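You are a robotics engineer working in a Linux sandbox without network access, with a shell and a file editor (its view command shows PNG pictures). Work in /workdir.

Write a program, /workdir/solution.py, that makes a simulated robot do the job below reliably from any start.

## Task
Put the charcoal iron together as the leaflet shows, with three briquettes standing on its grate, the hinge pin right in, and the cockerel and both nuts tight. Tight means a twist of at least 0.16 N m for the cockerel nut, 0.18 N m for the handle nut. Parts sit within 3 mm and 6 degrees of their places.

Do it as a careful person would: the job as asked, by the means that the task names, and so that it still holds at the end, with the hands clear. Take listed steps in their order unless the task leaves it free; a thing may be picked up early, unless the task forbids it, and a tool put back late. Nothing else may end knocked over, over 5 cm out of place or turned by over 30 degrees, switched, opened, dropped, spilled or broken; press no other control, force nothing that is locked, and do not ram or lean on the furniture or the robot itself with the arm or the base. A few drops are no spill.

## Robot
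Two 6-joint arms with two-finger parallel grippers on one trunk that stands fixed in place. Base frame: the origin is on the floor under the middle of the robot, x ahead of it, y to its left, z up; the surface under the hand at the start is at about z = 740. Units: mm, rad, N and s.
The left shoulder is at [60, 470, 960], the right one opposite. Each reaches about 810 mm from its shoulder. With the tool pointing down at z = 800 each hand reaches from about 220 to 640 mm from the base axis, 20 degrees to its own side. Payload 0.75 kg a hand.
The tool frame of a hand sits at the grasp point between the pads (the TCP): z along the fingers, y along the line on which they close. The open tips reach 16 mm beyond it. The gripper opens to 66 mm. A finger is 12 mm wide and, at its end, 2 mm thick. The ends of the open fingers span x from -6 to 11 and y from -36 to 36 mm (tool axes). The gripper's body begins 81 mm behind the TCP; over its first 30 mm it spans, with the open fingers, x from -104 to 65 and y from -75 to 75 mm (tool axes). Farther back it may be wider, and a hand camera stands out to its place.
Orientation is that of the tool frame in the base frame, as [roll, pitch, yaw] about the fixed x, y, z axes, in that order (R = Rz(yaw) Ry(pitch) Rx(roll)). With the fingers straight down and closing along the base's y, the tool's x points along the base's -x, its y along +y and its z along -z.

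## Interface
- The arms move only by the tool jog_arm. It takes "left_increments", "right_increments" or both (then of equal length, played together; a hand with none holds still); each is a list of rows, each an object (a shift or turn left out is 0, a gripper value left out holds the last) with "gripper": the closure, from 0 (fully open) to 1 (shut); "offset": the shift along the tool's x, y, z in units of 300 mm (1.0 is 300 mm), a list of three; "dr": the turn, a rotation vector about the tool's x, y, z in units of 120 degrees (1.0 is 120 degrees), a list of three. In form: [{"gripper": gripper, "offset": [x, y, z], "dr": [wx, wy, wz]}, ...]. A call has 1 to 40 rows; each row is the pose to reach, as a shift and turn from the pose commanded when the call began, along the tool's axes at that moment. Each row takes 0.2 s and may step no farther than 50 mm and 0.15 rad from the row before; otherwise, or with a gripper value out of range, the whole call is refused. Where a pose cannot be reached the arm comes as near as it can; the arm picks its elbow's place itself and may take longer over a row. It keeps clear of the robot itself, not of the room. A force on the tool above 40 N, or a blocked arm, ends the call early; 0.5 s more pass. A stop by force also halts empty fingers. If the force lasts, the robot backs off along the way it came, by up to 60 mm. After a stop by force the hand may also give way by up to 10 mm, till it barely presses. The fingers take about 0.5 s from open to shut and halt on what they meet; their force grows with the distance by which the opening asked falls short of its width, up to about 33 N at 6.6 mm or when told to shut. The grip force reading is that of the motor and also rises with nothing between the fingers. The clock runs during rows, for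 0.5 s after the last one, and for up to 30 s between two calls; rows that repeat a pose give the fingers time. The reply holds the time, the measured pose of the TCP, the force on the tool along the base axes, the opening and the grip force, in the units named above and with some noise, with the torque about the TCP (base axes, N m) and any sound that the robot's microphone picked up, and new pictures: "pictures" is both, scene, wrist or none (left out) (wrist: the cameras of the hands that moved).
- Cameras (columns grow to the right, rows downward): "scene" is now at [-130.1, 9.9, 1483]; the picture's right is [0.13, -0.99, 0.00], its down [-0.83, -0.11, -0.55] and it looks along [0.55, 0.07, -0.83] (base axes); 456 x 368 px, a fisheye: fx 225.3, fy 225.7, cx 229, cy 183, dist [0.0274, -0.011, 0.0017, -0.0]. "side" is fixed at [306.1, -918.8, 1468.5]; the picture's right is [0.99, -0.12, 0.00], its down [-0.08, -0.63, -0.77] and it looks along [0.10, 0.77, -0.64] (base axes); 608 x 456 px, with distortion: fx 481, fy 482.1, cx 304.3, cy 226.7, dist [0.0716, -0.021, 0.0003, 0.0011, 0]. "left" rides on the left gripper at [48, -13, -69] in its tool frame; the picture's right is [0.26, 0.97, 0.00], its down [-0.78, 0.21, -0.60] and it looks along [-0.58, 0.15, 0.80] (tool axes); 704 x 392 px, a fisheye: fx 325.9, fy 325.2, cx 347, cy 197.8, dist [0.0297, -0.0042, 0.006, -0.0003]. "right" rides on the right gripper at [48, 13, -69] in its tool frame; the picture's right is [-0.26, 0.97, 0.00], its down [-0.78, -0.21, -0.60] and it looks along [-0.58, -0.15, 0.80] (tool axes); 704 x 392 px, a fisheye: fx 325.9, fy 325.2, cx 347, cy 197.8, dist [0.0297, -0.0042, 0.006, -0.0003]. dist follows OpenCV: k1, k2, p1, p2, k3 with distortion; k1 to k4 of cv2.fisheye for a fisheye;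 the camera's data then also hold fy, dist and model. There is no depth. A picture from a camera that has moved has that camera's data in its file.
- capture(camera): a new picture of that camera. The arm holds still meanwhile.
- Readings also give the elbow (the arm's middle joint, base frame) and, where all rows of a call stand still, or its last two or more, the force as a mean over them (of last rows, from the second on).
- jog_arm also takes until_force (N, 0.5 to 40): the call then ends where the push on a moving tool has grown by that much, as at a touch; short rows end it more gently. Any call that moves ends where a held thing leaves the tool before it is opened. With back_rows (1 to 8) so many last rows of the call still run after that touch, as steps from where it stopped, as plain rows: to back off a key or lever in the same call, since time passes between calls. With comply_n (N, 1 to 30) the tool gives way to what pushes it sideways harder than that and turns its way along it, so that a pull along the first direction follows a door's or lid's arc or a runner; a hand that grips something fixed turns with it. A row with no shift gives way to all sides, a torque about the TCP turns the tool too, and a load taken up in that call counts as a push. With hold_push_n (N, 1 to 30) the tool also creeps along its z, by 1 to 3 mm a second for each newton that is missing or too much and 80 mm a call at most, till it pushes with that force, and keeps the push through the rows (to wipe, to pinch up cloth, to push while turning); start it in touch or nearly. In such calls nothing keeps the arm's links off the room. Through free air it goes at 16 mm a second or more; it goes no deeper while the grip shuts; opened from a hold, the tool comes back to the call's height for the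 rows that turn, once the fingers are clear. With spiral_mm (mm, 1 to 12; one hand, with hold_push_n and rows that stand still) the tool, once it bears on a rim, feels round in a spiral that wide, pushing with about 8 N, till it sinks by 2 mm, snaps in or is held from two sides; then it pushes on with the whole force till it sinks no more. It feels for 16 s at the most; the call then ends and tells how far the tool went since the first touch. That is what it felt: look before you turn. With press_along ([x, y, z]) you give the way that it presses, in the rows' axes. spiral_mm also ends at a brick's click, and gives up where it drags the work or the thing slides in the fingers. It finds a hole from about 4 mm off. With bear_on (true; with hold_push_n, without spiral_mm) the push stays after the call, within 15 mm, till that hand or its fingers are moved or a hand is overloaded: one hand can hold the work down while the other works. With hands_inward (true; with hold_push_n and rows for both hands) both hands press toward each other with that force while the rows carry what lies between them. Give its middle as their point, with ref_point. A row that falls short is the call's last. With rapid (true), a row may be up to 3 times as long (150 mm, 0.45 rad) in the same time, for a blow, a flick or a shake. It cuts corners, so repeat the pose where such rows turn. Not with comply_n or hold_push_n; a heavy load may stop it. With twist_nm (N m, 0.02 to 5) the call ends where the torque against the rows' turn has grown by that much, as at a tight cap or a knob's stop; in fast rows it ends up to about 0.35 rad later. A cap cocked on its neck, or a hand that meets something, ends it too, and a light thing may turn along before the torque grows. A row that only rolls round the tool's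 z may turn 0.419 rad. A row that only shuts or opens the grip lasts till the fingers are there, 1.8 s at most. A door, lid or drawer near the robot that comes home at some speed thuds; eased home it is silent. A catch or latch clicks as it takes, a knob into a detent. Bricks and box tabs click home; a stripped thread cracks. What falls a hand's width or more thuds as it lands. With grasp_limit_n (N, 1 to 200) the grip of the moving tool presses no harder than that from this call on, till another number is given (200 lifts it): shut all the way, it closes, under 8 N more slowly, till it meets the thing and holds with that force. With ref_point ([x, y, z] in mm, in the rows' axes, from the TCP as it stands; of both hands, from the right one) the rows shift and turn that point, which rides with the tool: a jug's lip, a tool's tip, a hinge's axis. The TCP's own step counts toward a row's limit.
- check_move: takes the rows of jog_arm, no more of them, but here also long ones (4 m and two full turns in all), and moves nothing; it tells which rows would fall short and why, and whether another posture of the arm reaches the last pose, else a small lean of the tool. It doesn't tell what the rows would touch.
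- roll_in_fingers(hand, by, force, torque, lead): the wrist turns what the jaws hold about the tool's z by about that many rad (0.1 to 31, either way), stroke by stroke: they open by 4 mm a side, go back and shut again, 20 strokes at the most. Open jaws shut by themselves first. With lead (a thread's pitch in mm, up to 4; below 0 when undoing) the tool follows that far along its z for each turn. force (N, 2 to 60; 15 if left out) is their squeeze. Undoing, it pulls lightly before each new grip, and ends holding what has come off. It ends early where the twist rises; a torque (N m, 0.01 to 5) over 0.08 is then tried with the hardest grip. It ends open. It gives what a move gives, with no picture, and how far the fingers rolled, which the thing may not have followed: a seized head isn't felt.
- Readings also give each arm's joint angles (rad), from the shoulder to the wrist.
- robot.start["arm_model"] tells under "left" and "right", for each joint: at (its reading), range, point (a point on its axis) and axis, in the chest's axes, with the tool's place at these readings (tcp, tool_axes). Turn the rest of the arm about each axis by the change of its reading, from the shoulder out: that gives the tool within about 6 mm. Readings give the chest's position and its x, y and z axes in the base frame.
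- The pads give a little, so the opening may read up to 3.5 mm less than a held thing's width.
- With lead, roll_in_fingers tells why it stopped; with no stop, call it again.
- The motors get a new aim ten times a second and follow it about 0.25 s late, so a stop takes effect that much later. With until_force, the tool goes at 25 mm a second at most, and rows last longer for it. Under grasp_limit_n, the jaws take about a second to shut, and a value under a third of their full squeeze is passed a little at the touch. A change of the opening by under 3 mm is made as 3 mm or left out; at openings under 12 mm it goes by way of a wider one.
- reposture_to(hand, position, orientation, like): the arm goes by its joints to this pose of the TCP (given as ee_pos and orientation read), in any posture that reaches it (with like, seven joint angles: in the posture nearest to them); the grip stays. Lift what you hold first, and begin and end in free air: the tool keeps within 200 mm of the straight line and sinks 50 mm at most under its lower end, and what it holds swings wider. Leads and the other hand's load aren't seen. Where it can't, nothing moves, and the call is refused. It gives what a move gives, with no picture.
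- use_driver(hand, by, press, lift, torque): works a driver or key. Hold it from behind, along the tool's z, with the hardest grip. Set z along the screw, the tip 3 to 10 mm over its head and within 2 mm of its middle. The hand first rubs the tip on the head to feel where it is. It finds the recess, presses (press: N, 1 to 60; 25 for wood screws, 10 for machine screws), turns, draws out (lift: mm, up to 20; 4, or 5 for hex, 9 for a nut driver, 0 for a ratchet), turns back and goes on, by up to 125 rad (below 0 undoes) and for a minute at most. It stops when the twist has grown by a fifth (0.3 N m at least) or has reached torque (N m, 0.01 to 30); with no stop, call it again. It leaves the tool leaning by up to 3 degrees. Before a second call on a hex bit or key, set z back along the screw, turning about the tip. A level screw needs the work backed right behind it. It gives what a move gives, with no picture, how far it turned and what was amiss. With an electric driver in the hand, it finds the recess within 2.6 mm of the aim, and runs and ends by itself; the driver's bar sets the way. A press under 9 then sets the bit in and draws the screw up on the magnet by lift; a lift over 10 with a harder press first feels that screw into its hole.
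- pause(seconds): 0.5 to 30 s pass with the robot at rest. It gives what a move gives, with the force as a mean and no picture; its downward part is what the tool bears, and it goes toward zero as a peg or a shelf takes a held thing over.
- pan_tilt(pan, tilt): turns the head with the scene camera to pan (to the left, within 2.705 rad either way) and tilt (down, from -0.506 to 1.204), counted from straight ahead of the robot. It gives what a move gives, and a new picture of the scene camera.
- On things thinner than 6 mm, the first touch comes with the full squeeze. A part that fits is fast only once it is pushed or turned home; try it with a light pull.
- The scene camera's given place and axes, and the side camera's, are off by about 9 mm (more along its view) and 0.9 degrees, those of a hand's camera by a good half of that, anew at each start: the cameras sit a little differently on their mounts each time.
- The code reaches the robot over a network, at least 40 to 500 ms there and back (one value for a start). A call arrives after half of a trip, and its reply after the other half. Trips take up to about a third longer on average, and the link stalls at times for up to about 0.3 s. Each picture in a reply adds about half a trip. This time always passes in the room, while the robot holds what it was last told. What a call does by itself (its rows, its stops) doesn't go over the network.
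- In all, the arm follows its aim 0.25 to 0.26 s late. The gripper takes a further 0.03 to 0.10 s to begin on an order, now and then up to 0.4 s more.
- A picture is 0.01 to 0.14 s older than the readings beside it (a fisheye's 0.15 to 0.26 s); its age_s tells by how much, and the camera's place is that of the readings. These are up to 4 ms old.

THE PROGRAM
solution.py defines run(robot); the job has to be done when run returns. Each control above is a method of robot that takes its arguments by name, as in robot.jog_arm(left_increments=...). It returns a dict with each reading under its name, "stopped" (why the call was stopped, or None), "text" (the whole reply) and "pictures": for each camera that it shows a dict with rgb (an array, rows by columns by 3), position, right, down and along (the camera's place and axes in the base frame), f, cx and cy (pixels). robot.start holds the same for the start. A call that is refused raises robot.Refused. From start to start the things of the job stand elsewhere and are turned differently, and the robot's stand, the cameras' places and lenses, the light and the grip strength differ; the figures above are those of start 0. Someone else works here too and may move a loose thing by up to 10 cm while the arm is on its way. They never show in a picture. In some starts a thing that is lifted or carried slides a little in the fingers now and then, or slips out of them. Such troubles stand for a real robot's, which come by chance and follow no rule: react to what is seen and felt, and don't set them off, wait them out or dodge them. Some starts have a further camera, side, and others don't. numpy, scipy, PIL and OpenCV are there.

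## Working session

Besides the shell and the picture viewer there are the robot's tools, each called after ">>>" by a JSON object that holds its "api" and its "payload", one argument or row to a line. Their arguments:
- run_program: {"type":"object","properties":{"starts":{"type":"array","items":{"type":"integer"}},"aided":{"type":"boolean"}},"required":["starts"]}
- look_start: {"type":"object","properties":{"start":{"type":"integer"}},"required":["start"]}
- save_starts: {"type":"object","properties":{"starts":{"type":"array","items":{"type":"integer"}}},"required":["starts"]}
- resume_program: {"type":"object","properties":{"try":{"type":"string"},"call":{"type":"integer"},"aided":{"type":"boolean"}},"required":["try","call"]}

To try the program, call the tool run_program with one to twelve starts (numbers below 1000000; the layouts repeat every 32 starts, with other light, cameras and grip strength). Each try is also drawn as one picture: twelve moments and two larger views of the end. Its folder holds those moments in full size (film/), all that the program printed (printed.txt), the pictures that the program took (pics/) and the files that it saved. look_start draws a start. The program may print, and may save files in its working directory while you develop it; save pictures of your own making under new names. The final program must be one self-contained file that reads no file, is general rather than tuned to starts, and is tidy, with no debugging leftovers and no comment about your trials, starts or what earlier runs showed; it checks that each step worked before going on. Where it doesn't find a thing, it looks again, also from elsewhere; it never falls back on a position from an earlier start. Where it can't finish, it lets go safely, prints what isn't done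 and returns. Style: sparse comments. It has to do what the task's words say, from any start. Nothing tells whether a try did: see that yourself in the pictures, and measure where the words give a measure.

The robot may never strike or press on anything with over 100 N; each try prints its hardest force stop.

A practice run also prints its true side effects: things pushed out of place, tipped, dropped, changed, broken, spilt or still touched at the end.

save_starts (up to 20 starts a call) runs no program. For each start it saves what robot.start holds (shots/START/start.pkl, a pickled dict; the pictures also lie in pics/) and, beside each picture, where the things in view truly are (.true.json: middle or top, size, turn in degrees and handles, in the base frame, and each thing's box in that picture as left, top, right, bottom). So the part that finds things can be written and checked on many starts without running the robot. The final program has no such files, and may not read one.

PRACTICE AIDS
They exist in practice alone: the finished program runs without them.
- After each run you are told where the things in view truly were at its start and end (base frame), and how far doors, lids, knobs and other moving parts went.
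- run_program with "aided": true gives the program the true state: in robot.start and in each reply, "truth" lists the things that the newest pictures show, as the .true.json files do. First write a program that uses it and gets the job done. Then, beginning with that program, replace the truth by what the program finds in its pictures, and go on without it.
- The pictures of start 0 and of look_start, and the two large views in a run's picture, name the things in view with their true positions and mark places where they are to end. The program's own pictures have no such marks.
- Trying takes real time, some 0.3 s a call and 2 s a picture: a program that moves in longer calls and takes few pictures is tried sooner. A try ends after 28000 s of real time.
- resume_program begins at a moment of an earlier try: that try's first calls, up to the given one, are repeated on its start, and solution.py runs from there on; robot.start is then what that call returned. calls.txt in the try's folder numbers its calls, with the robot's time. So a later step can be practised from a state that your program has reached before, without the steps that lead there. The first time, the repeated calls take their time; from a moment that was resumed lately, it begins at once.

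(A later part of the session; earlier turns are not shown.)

View /workdir/v/a.png

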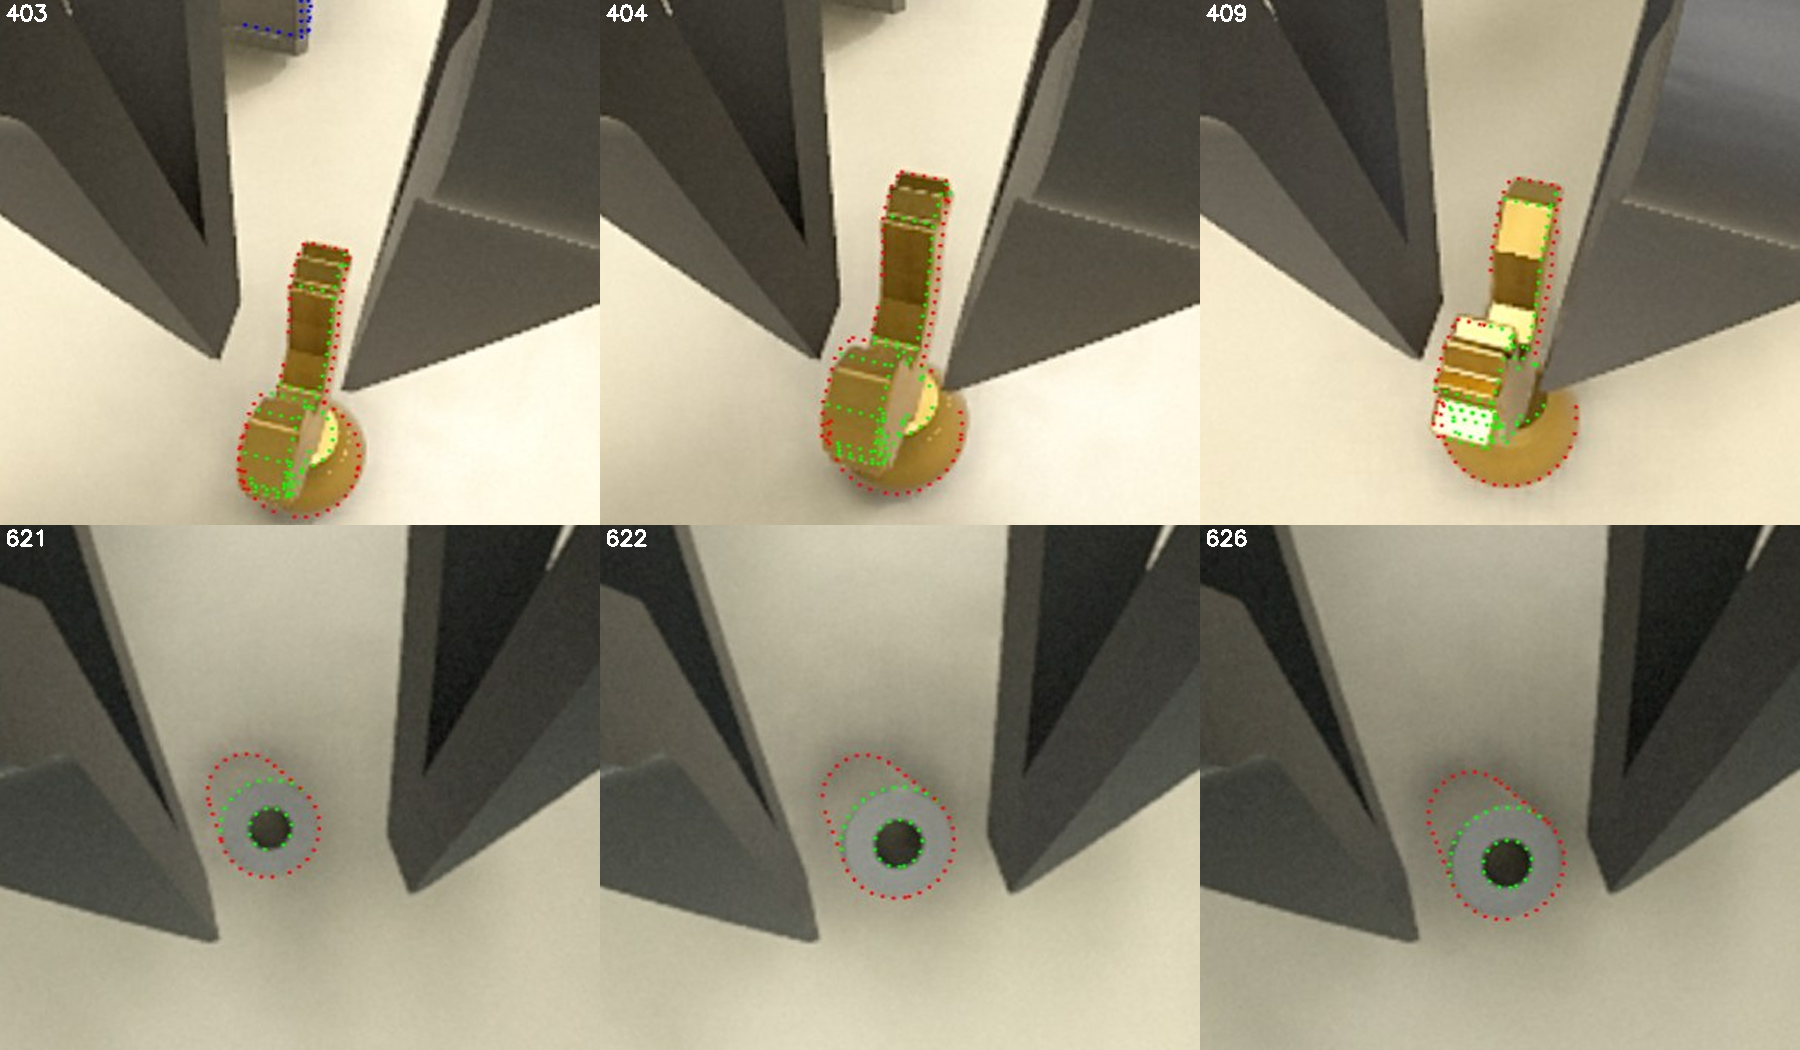

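```bash
cd /workdir && sed -n '/^30[5-9] /,/^38[5-9] /p' runs/032_start190/trace.txt | grep -v "CK" | cut -c1-175 | head -70
```

```text
305 762s close r gap14.5 F[-4. -3.  2.] w16
306 764s look r hinge pin:0.41/0.91[-0.5  0.  -0.2][-0.8 -7.2 -4.8]
306 764s plan hinge pin[ 426. -269.  810.] r1@[ 426. -269.] r15@[301. -17.]
308 773s look r lid:- hinge pin:0.47/0.91[ 0.2  0.1 -0.2][-0.7 -2.4 -1.3]
309 777s look r lid:0.64/0.71[-1.2  0.2  1. ][0.1 0.4 0.1] hinge pin:0.43/0.91[-0.3 -0.1 -0.4][-0.8 -2.7 -3. ]
310 781s look r lid:0.53/0.28[-0.4 -0.6  0.2][-0.1  0.3 -0.1] hinge pin:-
313 787s look r hinge pin:0.44/0.89[ 0.   0.1 -0.2][-0.6 -2.6 -1. ]
316 791s approach r gap14.7 F[ 6.  5. -3.] [-0.6 -0.1 -0.8]
317 792s slide r gap14.7 F[ 6.  6. -3.] 83 [-5.5  2.8 -0.7] 6.0
319 799s felt r gap14.7 F[ 6.  4. -4.] 83 [-5.   1.9  1.1] 6.0
321 805s felt r gap14.7 F[ 3.  2. -4.] 83 [-5.   2.2 -1.1] 6.0
322 806s slide r gap14.7 F[ 8.  4. -3.] 79.0 [-8.6  5.1 -1.1] 9.9
324 813s felt r gap14.7 F[ 4.  2. -5.] 79.0 [-4.1  3.   1.1] 9.8
326 819s felt r gap14.7 F[-2. -4.  1.] 79.0 [-4.7  1.7 -0.3] 9.6
327 821s !! Trying again: the hinge pin stuck 89 mm from its seat
327 821s plan hinge pin[382. -83. 827.] r15@[382. -83.] r15@[301. -17.]
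328 824s look r lid:- hinge pin:0.43/0.90[-0.  -0.1 -0.3][-1.4 -1.7  1.4]
329 828s look r lid:0.64/0.65[-0.8  0.4  0.1][0.1 0.2 0.2] hinge pin:0.45/0.91[-0.2 -0.1 -0.3][-0.5 -1.8 -1.1]
330 831s look r lid:0.53/0.29[-0.3  0.3 -0.2][ 0.2  0.1 -0.1] hinge pin:0.36/0.91[ 0.1  0.  -0.1][ 0.1 -1.4  0.6]
333 837s look r hinge pin:0.44/0.90[ 0.2  0.1 -0. ][-0.3 -1.   1.2]
336 841s approach r gap14.7 F[ 3.  4. -4.] [-0.1  0.8 -0.6]
337 843s slide r gap14.7 F[ 6.  4. -4.] 83 [-4.8  3.1 -0.7] 5.7
339 849s felt r gap14.7 F[ 5.  2. -4.] 83 [-3.1  4.   0.7] 5.6
341 856s felt r gap14.7 F[-4. -6.  0.] 83 [-3.6  3.7  0.6] 5.5
342 857s slide r gap14.7 F[-3. -6. -0.] 79.0 [-7.3  6.   0.9] 9.5
344 863s felt r gap14.7 F[ 0. -3.  2.] 79.0 [-3.8  3.3 -0.4] 9.5
346 870s felt r gap14.7 F[-4. -6.  0.] 79.0 [-3.5  3.5  0.6] 9.3
347 871s !! Trying again: the hinge pin stuck 88 mm from its seat
347 871s plan hinge pin[381. -84. 827.] r15@[381. -84.] r1@[ 498. -368.] r0@[ 498. -368.] r15@[302. -17.]
349 881s look r hinge pin:0.48/0.89[-0.3  0.1  0.1][-0.2  3.2 -6.4]
353 886s bear r gap14.7 F[-6. -1. 11.] -1.1 [ 0.6  0.1 -2.4]
356 890s look r hinge pin:0.41/1.00[ 0.9 -0.2  0.7][-0.1  0.6  8.8]
356 890s plan hinge pin[ 498. -368.  748.] r0@[ 498. -368.] r15@[302. -17.]
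357 893s look r hinge pin:0.65/1.00[ 0.9 -0.1  0.1][0.2 1.2 1.3]
358 895s look r hinge pin:0.42/1.00[-0.4  0.4 -0. ][-0.2 -0.1 -2.1]
359 897s look r hinge pin:0.41/1.00[ 0.3 -0.2  0.1][-0.4 -0.4 -3.5]
361 900s reached r gap25.6 F[1. 1. 3.] [-0.5  0.7 -0.7]
362 901s close r gap14.7 F[0. 0. 5.] w16
363 903s look r hinge pin:0.50/0.87[ 0.4 -0.1  0.6][-0.2  2.9 -4.4]
363 903s plan hinge pin[ 497. -368.  804.] r0@[ 497. -368.] r15@[301. -17.]
365 911s look r lid:- hinge pin:0.38/0.87[ 0.8 -0.1  0. ][-1.3 -3.8 -1.9]
366 915s look r lid:0.63/0.67[-0.7  0.3  0.8][0.1 0.3 0.3] hinge pin:0.43/0.89[ 0.3 -0.   0.3][ 0.6  2.4 -3.5]
367 919s look r lid:0.57/0.21[-0.   0.8 -0.1][ 0.4 -0.1 -0.5] hinge pin:0.36/0.87[ 0.5 -0.1 -0.1][-1.2 -3.7 -9.3]
370 924s look r hinge pin:0.38/0.86[ 0.5 -0.  -0.1][-0.9 -3.9 -5.2]
374 933s watch [-0.5 -2.1  1.1] [ 0.3 -0.2 -0. ]
374 933s look l lid:0.61/0.94[-0.2  0.9  0.2][ 0.2  0.2 -0.1] hinge pin:0.55/0.84[-2.7 -3.8  2.3][-2.9  6.4 13.4]
374 933s watch [1.2 2.2 1. ] [-1.9  0.6 -0. ]
377 941s approach r gap14.7 F[-4. -3.  1.] [ 0.5 -0.1 -0.1]
378 942s slide r gap14.7 F[ 6.  5. -4.] 83 [-3.2  2.  -0.3] 3.7
380 949s felt r gap14.7 F[ 4.  4. -4.] 83 [-0.4 -0.3  0.6] 0.1
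381 950s slide r gap14.7 F[ 6.  6. -4.] 79.0 [-0.7 -0.1  0.8] 0.5
382 951s slide r gap14.7 F[ 6.  7. -3.] 69.6 [0.5 0.6 0.6] -0.0
383 953s slide r gap14.7 F[1. 0. 2.] 60.2 [-0.8  1.6  1.4] 1.6
384 955s slide r gap14.7 F[ 2.  2. -5.] 50.9 [-0.5  0.1 -0. ] 0.5
385 956s slide r gap14.7 F[ 3.  2. -6.] 41.5 [-1.3  1.3  0.1] 1.8
```

```bash
cd /workdir && awk '$1>=500 && $1<=625' runs/032_start190/trace.txt | grep -v "CK" | cut -c1-175 | head -90
```

```text
500 1247s look l cockerel:0.55/0.89[0.3 0.5 1.6][ 0.2  1.9 -0.4]
501 1249s look l cockerel:0.54/0.80[-0.4 -0.   1.9][0.  1.5 0.2]
503 1252s reached l gap16.8 F[-3.  5.  3.] [ 0.6  0.3 -0.2]
504 1252s close l gap7.6 F[-1.  2.  3.] w7
505 1255s look l cockerel:0.53/0.55[0.1 0.1 1.8][-0.1  0.7  0.5]
505 1255s plan cockerel[281. 156. 821.] l2@[281. 156.] l1@[425. 140.]
508 1270s look l lid:0.58/0.43[-0.1 -0.5 -0.9][-0.7 -0.1 -0.3] cockerel:0.50/0.56[-0.2  0.4  0.4][ 0.4  0.8 -0. ]
509 1273s look l lid:0.46/0.62[ 0.2 -1.6 -0.6][-0.5 -0.1  1. ] cockerel:0.45/0.56[-0.3 -0.6  0.3][-0.8  0.7  0.1]
510 1277s look l lid:0.90/0.52[-0.8  1.  -0.7][-0.1  0.  -0.2] cockerel:0.49/0.56[0.5 0.1 0.7][ 0.  -0.1  0.5]
513 1285s look l cockerel:0.50/0.56[0.1 0.5 0.4][0.5 0.2 0.4]
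514 1286s approach l gap7.6 F[-0.  0.  2.] [-0.7 -1.   0.3]
516 1289s approach l gap7.6 F[-5.  3. -1.] [ 1.2 -0.6  0.6]
518 1292s approach l gap7.6 F[ 1. -1.  2.] [-1.3  0.3 -1.5]
520 1294s approach l gap7.6 F[-0.  1.  2.] [-1.1  0.5 -0.9]
523 1299s bear l gap7.6 F[0. 1. 7.] -0.1 [-0.8  0.4 -2.4]
527 1313s pulled l gap7.6 F[-0. -1. -5.] False 7.6 4.9
531 1326s !! Trying again: the cockerel did not catch on its thread
531 1326s plan cockerel[425. 142. 875.] l1@[425. 142.] l1@[425. 141.]
532 1329s look l lid:0.64/0.44[ 1.3 -0.1  0.1][-0.1 -0.1  0.1] cockerel:0.46/0.58[0.3 0.3 0.2][ 0.4 -0.2  0.3]
533 1331s look l lid:0.61/0.43[-0.1 -0.1  0.6][-0.5 -0.  -0.1] cockerel:0.51/0.56[0.1 0.4 0.3][0.5 0.1 0.6]
534 1333s look l lid:0.61/0.42[ 0.2 -0.3  0.3][0.1 0.2 0.1] cockerel:0.49/0.57[-0.1  0.3  0.1][0.4 0.1 0.3]
538 1344s watch [-0.1  2.5 -1.8] [ 0.5 -0.2 -0.1]
538 1344s look r lid:0.62/0.67[-2.   0.5  0.1][0.3 0.1 0.1] cockerel:0.55/0.80[-0.1  1.   0.7][-0.3  0.   0.9]
538 1344s watch [-0.   2.  -1.2] [ 0.6 -0.1 -0.1]
541 1354s approach l gap7.6 F[-2.  1.  0.] [-0.3 -0.5  1.4]
543 1357s bear l gap7.6 F[-4.  3.  4.] -0.0 [ 0.2  0.7 -2.5]
547 1371s pulled l gap7.6 F[ 3. -3. -5.] False 7.8 4.3
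551 1384s !! Trying again: the cockerel did not catch on its thread
551 1384s plan cockerel[426. 142. 875.] l1@[426. 142.] l1@[460. 270.] l0@[460. 270.] l0@[425. 140.]
553 1395s look l cockerel:0.53/0.56[-0.3  0.  -0.5][0.2 0.2 0.1]
557 1401s bear l gap7.6 F[-1.  1.  9.] 0.9 [-0.4  0.4 -4.4]
560 1405s look l cockerel:0.55/0.87[0.2 0.1 1.3][ 0.5  2.5 -0.6]
560 1405s plan cockerel[458. 271. 767.] l1@[458. 271.] l0@[425. 140.]
561 1408s look l cockerel:0.53/1.00[-0.8 -0.4  1.4][-0.2  1.4  1.1]
562 1410s look l cockerel:0.56/0.98[-0.5  0.6  0.5][-0.2  1.4  0.3]
563 1412s look l cockerel:0.50/0.87[-0.4  0.3  0.1][0.  0.8 0.5]
565 1414s reached l gap17.0 F[ 1. -0.  3.] [-0.3  0.4 -0.4]
566 1416s close l gap7.6 F[-0.  0.  7.] w7
567 1418s look l cockerel:0.50/0.59[-0.5  0.1 -1.1][-0.   1.3 -0.1]
567 1418s plan cockerel[458. 273. 820.] l2@[458. 273.] l1@[425. 143.]
569 1428s look l lid:0.61/0.43[-0.3  0.4  0.4][ 0.2 -0.1 -0.4] cockerel:0.45/0.57[-0.1  0.4 -0.5][0.4 0.3 0.1]
570 1430s look l lid:0.65/0.42[ 0.   0.1 -0.1][ 0.1 -0.  -0.1] cockerel:0.52/0.57[-0.3  0.4 -0.6][0.5 0.2 0.1]
571 1432s look l lid:0.60/0.41[ 0.1 -0.7  0.5][0.1 0.1 0.2] cockerel:0.50/0.57[-0.2  0.3 -0.2][0.3 0.3 0.4]
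572 1433s approach l gap7.6 F[-6.  5. -1.] [ 0.3 -0.3  1.6]
574 1436s bear l gap7.6 F[ 0. -1.  6.] 0.6 [ 0.3  0.2 -3.1]
578 1450s pulled l gap7.6 F[ 1. -1. -5.] False 8.1 4.7
582 1463s !! Trying again: the cockerel did not catch on its thread
582 1463s plan cockerel[427. 143. 874.] l1@[427. 143.] l1@[426. 142.]
583 1466s look l lid:0.63/0.45[ 0.5  0.2 -0.2][ 0.1 -0.1 -0.3] cockerel:0.40/0.59[-0.2 -0.3 -0.2][-0.2  0.2 -0.2]
584 1468s look l lid:0.59/0.43[-0.1 -0.4  0.1][ 0.1  0.1 -0. ] cockerel:0.50/0.57[-0.   0.7 -0.5][ 1.  -0.2  0.2]
585 1470s look l lid:0.60/0.41[ 0.1 -0.4  0.5][0.1 0.1 0.1] cockerel:0.52/0.57[-0.   0.6  0.3][0.7 0.2 0.3]
589 1481s watch [-0.3  1.1 -2.4] [ 0.3 -0.2 -0.2]
589 1481s look r lid:0.62/0.67[-2.2  0.6 -0.2][ 0.1  0.1 -0. ] cockerel:0.56/0.81[ 0.2  0.9 -0.2][-0.3 -1.   0.7]
589 1481s watch [-0.4  0.4 -2.3] [ 0.1 -0.  -0.2]
592 1491s approach l gap7.6 F[-2.  2. -0.] [-0.4  0.9  0.2]
594 1494s bear l gap7.6 F[-4.  4.  6.] 0.5 [ 0.3  0.8 -3. ]
598 1508s pulled l gap7.6 F[  0.  -0. -16.] False 6.5 -0.0
604 1516s close l gap7.1 F[-4.  5.  1.] w7
605 1519s stroke l gap7.1 F[-4.  3.  6.] 148.0 [ 3.  -2.   1.9] [0.14, -0.03, 0.04] False [0. 0. 0.]
610 1526s close l gap7.6 F[-1.  1.  4.] w7
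611 1528s stroke l gap7.6 F[-4.  4.  4.] 148.0 [-0.5 -0.7 -0.6] [-0.14, -0.26, 0.04] False [-1.   0.7  0. ]
616 1535s close l gap7.6 F[-2.  2.  3.] w7
617 1538s stroke l gap7.6 F[-4.  3.  1.] 148.0 [-0.3 -0.6  0.9] [-0.25, 0.0, 0.08] False [-0.9  1.   0. ]
622 1545s close l gap7.6 F[ 2. -2.  7.] w7
623 1548s stroke l gap7.6 F[-2.  1.  6.] 148.0 [-0.2 -0.1  0.4] [0.02, -0.23, 0.04] False [-0.7  1.2  0. ]
```

```bash
cd /workdir; ls; wc -l src/*.py; cat mk.sh; cat ed.py
```

```text
all6.sh
boxfit.py
calls.py
cam.py
dev.py
devtail.py
dry.py
dry0.txt
dry1.txt
dry_all.txt
dry_s0.txt
dry_s1.txt
dw
ed.py
ex0.py
kin.pkl
kin.py
lib.py
mk.sh
models.py
msgs.py
ob.pkl
par.json
pics
plans.pkl
plot.py
reach.py
rec.py
runs
scen.py
scr.py
sheet.py
shots
show.py
slips.py
solution.py
speed.py
src
src_v1
src_v2
src_v3
src_v4
src_v5
src_v6
src_v7
src_v8
start0
sv.py
sv1.txt
sv2.txt
sv3.txt
t1.py
t10.py
t11.py
t12.py
t13.py
t14.py
t15.py
t16.py
t17.py
t18.py
t19.py
t2.py
t20.py
t21.py
t22.py
t23.py
t24.py
t25.py
t3.py
t4.py
t5.py
t6.py
t7.py
t8.py
t9.py
t_any.py
truth0.pkl
v
why.py
worlds
x1.py
x2.py
x3.py
x4.py
   101 src/a_geom.py
   137 src/b_shape.py
   172 src/c_parts.py
   221 src/d_view.py
   239 src/e_arm.py
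   327 src/f_world.py
   136 src/g_kinds.py
   269 src/h_shop.py
   289 src/i_plan.py
   177 src/j_hands.py
   484 src/k_job.py
  2552 total
#!/bin/bash
cd /workdir; cat src/*.py devtail.py > solution.py; echo "STOP_AT,STOP_HELD=${1:-99},${2:-0}" >> solution.py; python3 -c "
exec(open('solution.py').read())" && echo built
def sub(f,a,b,n=1):
    f=f if '.' in f else [x for x in __import__('glob').glob('/workdir/src/*.py') if x.split('/')[-1][0]==f][0]
    s=open(f).read();assert s.count(a)>=1,(f,a);open(f,'w').write(s.replace(a,b) if n==0 else s.replace(a,b,n))
def cut(f,a,b,new):
    f=f if '.' in f else [x for x in __import__('glob').glob('/workdir/src/*.py') if x.split('/')[-1][0]==f][0]
    s=open(f).read();i=s.index(a);j=s.index(b,i+1) if b else len(s);open(f,'w').write(s[:i]+new+s[j:])
```

```bash
cd /workdir; cat src/k_job.py
```

```text
# The assembly

class Fitting:
    """A part on its way to its seat, turned by one of the turns that leave it the same."""

    def __init__(self, step, thing, same, body, lid):
        self.step, self.thing, self.same, self.arm = step, thing, same, thing.parent
        self.landmark = lid or body
        self.base = body if step.kind in (PIN, COCKEREL) else self.landmark
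        self.origin = shift(z=-RIM * (self.base is lid))
        self.tight = self.slipped = False
        self.pushes, self.turned = 0, 0.0

    @property
    def hold(self):
        return inv(self.thing.local) if self.thing.parent is self.arm else self.thing.grip.T

    def place(self, out):
        return self.origin @ self.step.pose(out) @ self.same

    def aim(self, out):
        return self.base.pose @ self.place(out) @ self.hold

    def wind(self, roll):
        """Turns a nut about its stud so that the wrist holds it with this roll."""
        self.same = turn(Z, self.arm.side * self.arm.solve(self.aim(0))[0][5] / DEG - roll) @ self.same

    @property
    def tip(self):
        return inv(self.same @ self.hold) @ self.step.tip

    @property
    def way_out(self):
        return self.base.pose[:3, :3] @ self.step.way_out

    @property
    def out(self):
        """How far the part is from its seat."""
        return ((self.thing.pose - self.base.pose @ self.place(0)) @ inv(self.same) @ self.step.tip)[:3, 3] @ self.way_out

    @property
    def astray(self):
        """How far the held part is to the side of where it was sent."""
        return norm(np.cross(self.arm.miss(self.tip), self.way_out))


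class Fitter(Hands):
    def sight(self, fit, only=True):
        """Looks at the iron and at what the hand holds, and tells how well the iron shows, from 0 to 1."""
        seen = self.inspect(fit.arm, fit.landmark, only=only)
        if only and fit.base is not fit.landmark:
            self.match(self.last_view, fit.base)
        return seen and self.last_view.seen[fit.landmark].score * self.last_view.seen[fit.landmark].share

    def peek(self, fit):
        """Looks at the iron from two sides, past the fingers and what they hold."""
        arm, seen = fit.arm, False
        moves = np.transpose(mesh(np.arange(-140, 141, 70), np.arange(-140, 141, 70), [25, 70]))
        posts = frame(moves) @ fit.aim(fit.step.entry + 25)
        free = (arm.solve(posts, arm.weight)[1] > 0.05) & (self.room(arm, posts, arm.gap, arm.held) > 15)
        worth = np.array([ok and self.visible(self.last_view, T, fit.landmark) for T, ok in zip(posts, free)])
        worth = worth / (1 + norm(moves, axis=1) / 300)
        for _ in range(2):
            best = worth.argmax()
            if worth[best] > 60:
                self.travel(arm, posts[best])
                seen |= self.sight(fit, False) > 0
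            worth *= norm((moves - moves[best])[:, :2], axis=1) > 130
        return seen

    def watch(self, fit):
        """Has the other hand look from the side at the held part and the iron."""
        worker, arm = fit.arm, self.other(fit.arm)
        point = fit.thing.pose[:3] @ inv(fit.same) @ fit.step.tip[:, 3]
        own = point - (worker.pose @ worker.mount)[:3, 3]
        self.screens = [(hand_shape(round(worker.gap), worker.side, carry(inv(worker.pose), worker.elbow)), worker.pose)]
        try:
            def worth(T):
                apart = worker.side * (carry(T, -HAND * Z) - carry(worker.pose, -HAND * Z))[1] > 170
                across = norm(np.cross(unit(own), unit(point - (T @ arm.mount)[:3, 3])))
                if not apart or self.room(arm, T[None], OPEN)[0] < 35:
                    return 0
                return across ** 2 * np.sqrt(self.visible(view, T, fit.thing) * self.visible(view, T, fit.landmark))

            arm.grip(OPEN)
            view = self.snap(arm)
            post = max(islice(self.outlooks(arm, point, 190, slant=60), 120), key=worth, default=None)
            if post is not None and worth(post) > 20:
                self.parked.discard(arm)
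                self.go(arm, post, rest=3, pictures="wrist")
                worker.take(arm.reply)
                view = self.snap(arm)
                TRACE(self, 'watch', fit)
                if self.spot(view, fit.landmark):
                    self.unsettle(fit.thing, 0.7, 1)
                    self.spot(view, fit.thing)
                TRACE(self, 'look', view, [fit.landmark, fit.thing], True)
                TRACE(self, 'watch', fit)
                self.park(arm)
                worker.take(arm.reply)
        finally:
            self.screens = []

    def approach(self, fit):
        """Brings a held part to where it is about to mate."""
        arm, entry = fit.arm, fit.step.entry
        self.travel(arm, fit.aim(entry + 25))
        shown = self.sight(fit, False)
        hidden = shown < (0.25 if fit.landmark.kind is COVER or fit.step.kind is COVER else 0.11)
        if hidden:
            if not self.peek(fit) and not shown:
                self.lose(fit.base.root)
                raise Trouble("the iron is not where it was")
            self.go(arm, fit.aim(entry + 25), rest=3)
        for out in (13, 6.5):
            arm.tune()
            self.glide(arm, fit.aim(entry + out), 8, rest=3, pictures="wrist" if out < 10 or not hidden else "none")
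            if not hidden:
                self.sight(fit)
            elif out < 10:
                self.inspect(arm, only=True)
        arm.tune()
        if fit.thing.fumbles or fit.step.kind is PIN:
            self.watch(fit)
        self.line_up(fit, entry + 3)

    def line_up(self, fit, out):
        """Comes to rest short of the seat, and does so anew till the soft joints stand where they should."""
        arm = fit.arm
        for _ in range(4):
            self.glide(arm, fit.aim(out), 4)
            arm.tune()
            TRACE(self, 'approach', arm, arm.miss(fit.tip))
            if fit.astray < 1.1 and abs(fit.out - out) < 2:
                return
            self.glide(arm, fit.aim(out + 6), 4)
            arm.tune()

    def feel(self, fit, out, radius):
        """Circles under a light push, so that the part finds its way in."""
        a = np.linspace(0, 6 * np.pi, 22)[1:]
        r = radius * np.interp(a, np.pi * np.array([0, 4, 5.4, 6]), [0.25, 1, 1, 0])
        u = unit(np.cross(fit.way_out, fit.base.pose[:3, 0]))
        circles = np.outer(r * np.cos(a), u) + np.outer(r * np.sin(a), np.cross(u, fit.way_out))
        moves = frame(circles)
        if fit.step.kind is COVER and out < 11:  # its tongue is between the lugs, so only its nose can go sideways
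            swings = shift(0.6 * r * np.sin(a)) @ turn(Z, r * np.cos(a) / FRONT_STUD / DEG)
            moves = fit.base.pose @ swings @ inv(fit.base.pose)
        fit.arm.play(fit.arm.solve(moves @ fit.aim(out))[0], rest=2)
        self.require_free(fit.arm)

    def slide(self, fit, start, end):
        """Pushes a held part along its way, at first by a short step, and tells how far from its seat it has got."""
        step, arm = fit.step, fit.arm
        second = max(start - min(step.stride, 4), end)
        for out in [start, *np.linspace(second, end, int(np.ceil((second - end) / step.stride)) + 1)]:
            self.glide(arm, fit.aim(out), 4 if out >= second else 0.3 * step.stride + 1)
            TRACE(self, 'slide', arm, out, arm.miss(fit.tip), fit.out - out)
            for radius in (2, 3.5):
                if fit.out > out + 3:
                    self.feel(fit, max(out, fit.out - 5), radius)
                    self.glide(arm, fit.aim(max(out, fit.out - 5)), 4)
                    TRACE(self, 'felt', arm, out, arm.miss(fit.tip), fit.out - out)
            if fit.astray > 5 and step.kind is not PIN:
                self.withdraw(fit, "went astray")
            if fit.out > out + 6 or (fit.out > out + 3.5 and out == second):
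                break
        return fit.out

    def withdraw(self, fit, why):
        fit.thing.fumbles += 1
        self.glide(fit.arm, fit.aim(fit.step.entry + 15), 8)
        raise Trouble(f"the {fit.step.kind.name} {why}")

    def push_home(self, fit, start):
        arm, step = fit.arm, fit.step
        out, near = self.slide(fit, start, step.drop or 4), step.drop + (7 if step.kind is BRIQUETTE else 3.5)
        for again in (False, True):
            if out < 9 and not step.drop and (out > near or not again):
                if again:
                    self.feel(fit, out - 5, 3.5)
                out = self.bear(arm, fit.aim(0), fit.tip, fit.way_out, (1, 3.5, 6, 8.5)[:3 if step.kind is PIN else 4])
        if out > near:
            self.withdraw(fit, f"stuck {out:.0f} mm from its seat")
        fit.slipped = arm.emptied
        self.let_go(arm, fit.thing.grip.release, fit.way_out)
        self.attach(fit)
        self.rise(arm, 22 + step.entry * step.way_out[2])

    def attach(self, fit):
        """From here on the part counts as lying in its seat, in the grip that it was last held in."""
        kind, T = fit.step.kind, fit.same @ fit.hold @ inv(fit.thing.grip.T)
        fit.same = turn(Z, heading(T[:, 0])) if kind in STROKES else min(kind.same, key=lambda S: norm((S - T)[:3, :3]))
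        fit.arm.held = None
        play = ((0.4, 0.5, 0.1), (0.05, 0.05, 0.3)) if kind is COVER else ((1, 1, 0.3), (0.2, 0.2, 0.7))
        self.put(fit.thing, fit.base, fit.place(0), *play)

    def screw(self, fit, degrees, **options):
        """Turns a held nut clockwise about its own axis, wherever in the fingers that lies."""
        arm = fit.arm
        arm.regain_step()
        start = forward(arm.side, arm.goal)
        axis = frame((start @ fit.tip)[:3, 3])
        turns = turn(Z, -np.linspace(0, degrees, int(abs(degrees) / 6) + 2)[1:])
        arm.play(arm.solve(axis @ turns @ inv(axis) @ start)[0], rest=2, **options)
        fit.wind(arm.wrist)

    def start_thread(self, fit):
        """Sets a nut on its stud, gives it a first turn, and tries with a light pull whether the thread has caught."""
        arm, entry = fit.arm, fit.step.entry
        for radius in (0, 2, 3.5):
            if radius:
                self.feel(fit, fit.out - 5, radius)
            self.bear(arm, fit.aim(entry - 4), fit.tip, Z, np.arange(0, entry, 2.5))
            if fit.out < entry - 2:
                break
        else:
            self.withdraw(fit, "did not go on its stud")
        self.screw(fit, 2 * WIND, twist_nm=TWIST)
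        cocked, out, there = arm.halted, fit.out, arm.pose
        self.glide(arm, shift(z=4.5) @ there, 3)
        TRACE(self, 'pulled', arm, cocked, out, fit.out - out)
        if cocked or fit.out > out + 2.2:
            self.screw(fit, -WIND - arm.wrist)
            self.withdraw(fit, "did not catch on its thread")
        self.glide(arm, shift(z=-1) @ there, 3)

    def tighten(self, fit):
        """Turns a held nut stroke by stroke, at first briskly, till its twist has stopped the wrist twice running."""
        arm, thing = fit.arm, fit.thing
        (sweep, lift, opening), resisted, drift = STROKES[thing.kind], False, np.zeros(3)
        self.attach(fit)
        for _ in range(int(360 / sweep * fit.step.entry)):
            arm.grip(opening)
            if arm.wrist > WIND - 50:
                if lift or not arm.in_step:
                    self.rise(arm, lift, rest=0, pictures="none")
                arm.roll(-min(sweep, arm.wrist + WIND), rest=0)
            fit.wind(arm.wrist)
            self.glide(arm, frame(drift) @ fit.aim(1.5), 10, rest=1)
            if arm.miss()[2] < -9:
                break
            self.close(arm, thing.kind, thing.grip)
            stroke = min(WIND - arm.wrist, sweep)
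            fit.turned += stroke
            arm.roll(stroke, 21 if fit.turned < 3.6 * 360 and not resisted else 8, twist_nm=TWIST)
            TRACE(self, 'stroke', arm, arm.wrist, arm.miss(), str(arm.reply[arm.name + '_ft_torque']), arm.halted, drift)
            fit.wind(arm.wrist)
            thing.local, drift = fit.place(0), drift - 0.35 * arm.miss() * [1, 1, 0]
            before, resisted = resisted, "torque grew" in (arm.reply["stopped"] or "")
            fit.tight = before and resisted
            if fit.tight or (arm.halted and not resisted):
                break
        arm.grip(opening)
        self.rise(arm, 20 + lift)
        self.unsettle(fit.base, 1.5, 1)

    def gauge(self, fit, limit):
        """How far from its seat a part is seen to be, from several sides if that seems too far; None if it is unseen."""
        arm, thing, views, out = fit.arm, fit.thing, [], None

        def suppose(guess):
            out, fit.same = guess
            self.put(thing, fit.base, frame(out * fit.step.way_out) @ fit.place(0), 1 + 2 * abs(fit.way_out),
                     (1.5, 1.5, 6 if thing.kind in STROKES else 1.5))
            seen = self.match(views[-1], thing, use=False)
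            return seen.good * seen.score * seen.count / (seen.count + 30) - 0.04 * (out > 0)

        while len(views) < 3 and (out is None or out > limit):
            if views:
                posts = list(islice(self.outlooks(arm, thing.centre, 170, views, 40), 25))
                self.travel(arm, max(posts, key=lambda T: self.visible(views[-1], T, thing), default=arm.pose), OPEN)
            views.append(self.snap(arm))
            self.spot(views[-1], fit.landmark)
            turns = turn(Z, np.arange(0, 360 if thing.kind is COCKEREL and len(views) > 1 else 1, 15)) @ fit.same
            suppose(max(product(np.arange(0, fit.step.entry + 5, 6), turns), key=suppose))
            seen = self.match(views[-1], thing)
            TRACE(self, 'look', views[-1], [thing], seen)
            TRACE(self, 'seated', thing, untwist(fit.origin @ inv(fit.place(0) @ inv(fit.step.seat @ fit.same)) @ thing.local @ inv(fit.place(0))) * [0, 0, 0, 1, 1, 1] + np.r_[((thing.local - fit.place(0)) @ inv(fit.same) @ fit.step.tip)[:3, 3], 0, 0, 0], seen)
            if seen.good and seen.score > 0.38:
                out = fit.out
        return out

    def confirm(self, fit):
        """Tells whether a part that was let go is home. If not, it is taken again and pushed or turned on."""
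        step, thing = fit.step, fit.thing
        limit = 1.5 if step.kind is PIN else step.drop + 2.5
        out = self.gauge(fit, limit)
        if out is None:
            self.lose(thing)
            self.recover_lost()
            if fit.slipped or step.kind not in self.missing():
                raise Trouble(f"the {step.kind.name} has fallen off")
            fit.thing = self.add(step.kind, np.eye(4), 0, 0)
            fit.thing.grip, thing = thing.grip, fit.thing
            self.attach(fit)
        home = out is None or out < limit + 2.5 * fit.pushes
        if home and (fit.tight or step.kind not in STROKES):
            self.attach(fit)
            self.match(self.last_view, thing)
            return True
        fit.pushes += 1
        self.grasp(thing, fit.arm, thing.grip, np.eye(4))
        if step.kind in STROKES:
            self.tighten(fit)
        else:
            self.push_home(fit, max(fit.out - 5, step.drop or 4))
        return False


class Job(Fitter):
    def __init__(self, robot):
        super().__init__(robot)
        self.surveyed, self.placed, self.bench = False, False, None
        self.fitted, self.pending, self.examined, self.awkward = [], None, [], []
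        self.setbacks = Trouble, robot.Refused

    def body(self):
        body = self.need(BODY)
        for thing in self.fitted:
            if thing.parent not in self.things:
                thing.parent = body
        return body

    def goal(self, kind, body_pose):
        return body_pose @ next(step for step in STEPS[len(self.fitted):] if step.kind is kind).seat

    def clear_away(self, thing, body_pose):
        """Sets a thing down where it is out of the way."""
        for _ in range(6):
            chain = self.plan(thing, self.goal(thing.kind, body_pose))
            TRACE(self, 'plan', thing, chain)
            if thing.parent:
                self.set_down(thing, chain[1].pose if chain else self.anywhere(thing))
                if not chain or len(chain) == 2 or thing not in self.things:
                    return
            elif chain:
                self.take(thing, chain[0])
            else:
                raise Trouble(f"the {thing.kind.name} cannot be moved aside")

    def place_body(self):
        """Takes one step toward having the body where both arms can work on it; true once it is there."""
        for arm in self.arms:
            if arm.held:
                self.clear_away(arm.held, self.body().pose)
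        body = self.body()
        if self.bench is None:
            self.bench = self.bench_costs(STEPS[max(len(self.fitted), COVER_STEP + 1):])
            if not self.lidded():
                later = np.minimum(self.bench, 2 + minimum_filter(self.bench, (7, 19, 1), mode="nearest"))
                self.bench = later + self.bench_costs(STEPS[len(self.fitted):COVER_STEP + 1])
        moves = self.plan_drags(body.pose, self.bench + spoilt(self.awkward), {key for key, n in self.failures.items() if n > 1.2})
        TRACE(self, 'drags', body, moves)
        end = moves[-1].path[-1] if moves else body.pose
        self.reserved = [carry(T, BODY.shape.corners * [1.1, 1.3, 1]) for move in moves for T in move.path]
        crowds = [[t for i, t in enumerate(self.loose_things()) if move.crowd >> i & 1] for move in moves]
        hemmed = self.hemmed_in(end) if self.lidded() else []
        self.reserved.append(carry(end, WIDE_BERTH if hemmed else ELBOW_ROOM))
        movable = next((t for crowd in [*crowds, hemmed] for t in crowd if self.plan(t, self.goal(t.kind, end))), None)
        if movable:
            self.clear_away(movable, end)
        elif moves and crowds[0]:
            self.stuck += crowds[0]
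        elif hemmed and not moves and len(self.awkward) < 3:
            self.awkward.append(body.pose)
        else:
            self.stuck = []
            for move in moves[:1]:
                self.drag(body, move)
            return not moves
        return False

    def make_way(self, step, thing):
        """Does something about a part that no way leads from to its seat."""
        body = self.body()
        goal = body.pose @ step.seat
        others = [t for t in self.loose_things() if t is not thing]
        for link in self.plan(thing, goal, body.pose @ step.way @ inv(goal), others) or ():
            for other in others:
                if link.gaps[other] < 1.5:
                    self.reserved.append(carry(other.pose, other.shape.corners))
                    return self.clear_away(other, body.pose)
        if thing in self.examined and thing.kind in (SHIELD, HANDLE) and not self.within_reach(thing):
            return self.rake(thing)
        if thing in self.examined and step.number <= SHIELD_STEP:
            self.awkward.append(body.pose)
            self.placed, self.bench = False, None
        self.examined.append(thing)
        self.margin = -1
        self.examine(thing)
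        raise Trouble(f"no way was found to bring the {step.kind.name} to its seat")

    def advance(self, step):
        """Takes one step toward having a part in its seat."""
        thing, body = self.need(step.kind), self.body()
        goal = body.pose @ step.seat
        way = body.pose @ step.way @ inv(goal)
        chain = self.plan(thing, goal, way)
        TRACE(self, 'plan', thing, chain)
        if chain is None and thing.parent:
            self.clear_away(thing, body.pose)
        elif chain is None:
            self.make_way(step, thing)
        elif thing.parent is None:
            self.take(thing, chain[0])
        elif len(chain) > 2:
            self.set_down(thing, chain[1].pose)
        else:
            self.fit(Fitting(step, thing, chain[1].same, body, self.lidded()))

    def fit(self, fit):
        if fit.step.kind in STROKES:
            fit.wind(-WIND)
            self.approach(fit)
            self.start_thread(fit)
            self.pending = fit
            self.tighten(fit)
        else:
            self.approach(fit)
            self.pending = fit
            self.push_home(fit, fit.step.entry - 5)

    def act(self):
        """Does the next thing that there is to do."""
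        if not self.surveyed:
            self.first_survey()
            self.surveyed = True
        elif self.pending:
            if self.confirm(self.pending):
                self.fitted.append(self.pending.thing)
                self.pending, self.margin = None, MARGIN
                if self.fitted[-1].kind is COVER:
                    self.placed, self.bench = False, None
        elif not self.placed:
            self.placed = self.place_body()
        else:
            self.advance(STEPS[len(self.fitted)])

    def recover(self):
        for body in self.all(BODY):
            self.unsettle(body, 2, 1.5)
        for arm in self.arms:
            if arm.emptied:
                self.lose(arm.held)
                arm.grip(20)
        if self.pending and self.pending.thing.parent is not self.pending.base:
            self.pending = None

    def work(self):
        """Tells whether all steps were done; each gets a limited number of actions and second tries."""
        actions, troubles = Counter(), Counter()
        while (done := len(self.fitted)) < len(STEPS) and actions[done] < 45 and troubles[done] < 8:
            TRACE(self, 'step')
            actions[done] += 1
            try:
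                self.act()
            except self.setbacks as trouble:
                print("Trying again:", trouble)
                troubles[done] += 1
                self.recover()
        return done == len(STEPS)

    def retire(self):
        """Puts down whatever is still held, and takes the hands away."""
        for arm in self.arms:
            for _ in range(3):
                with suppress(*self.setbacks):
                    self.recover()
                    if arm.held:
                        self.clear_away(arm.held, self.body().pose)
                    self.park(arm)


def run(robot):
    job = Job(robot)
    finished = job.work()
    job.retire()
    if finished:
        print("The iron is put together.")
    else:
        print("Not done:", ", ".join(step.kind.name for step in STEPS[len(job.fitted):]))
```

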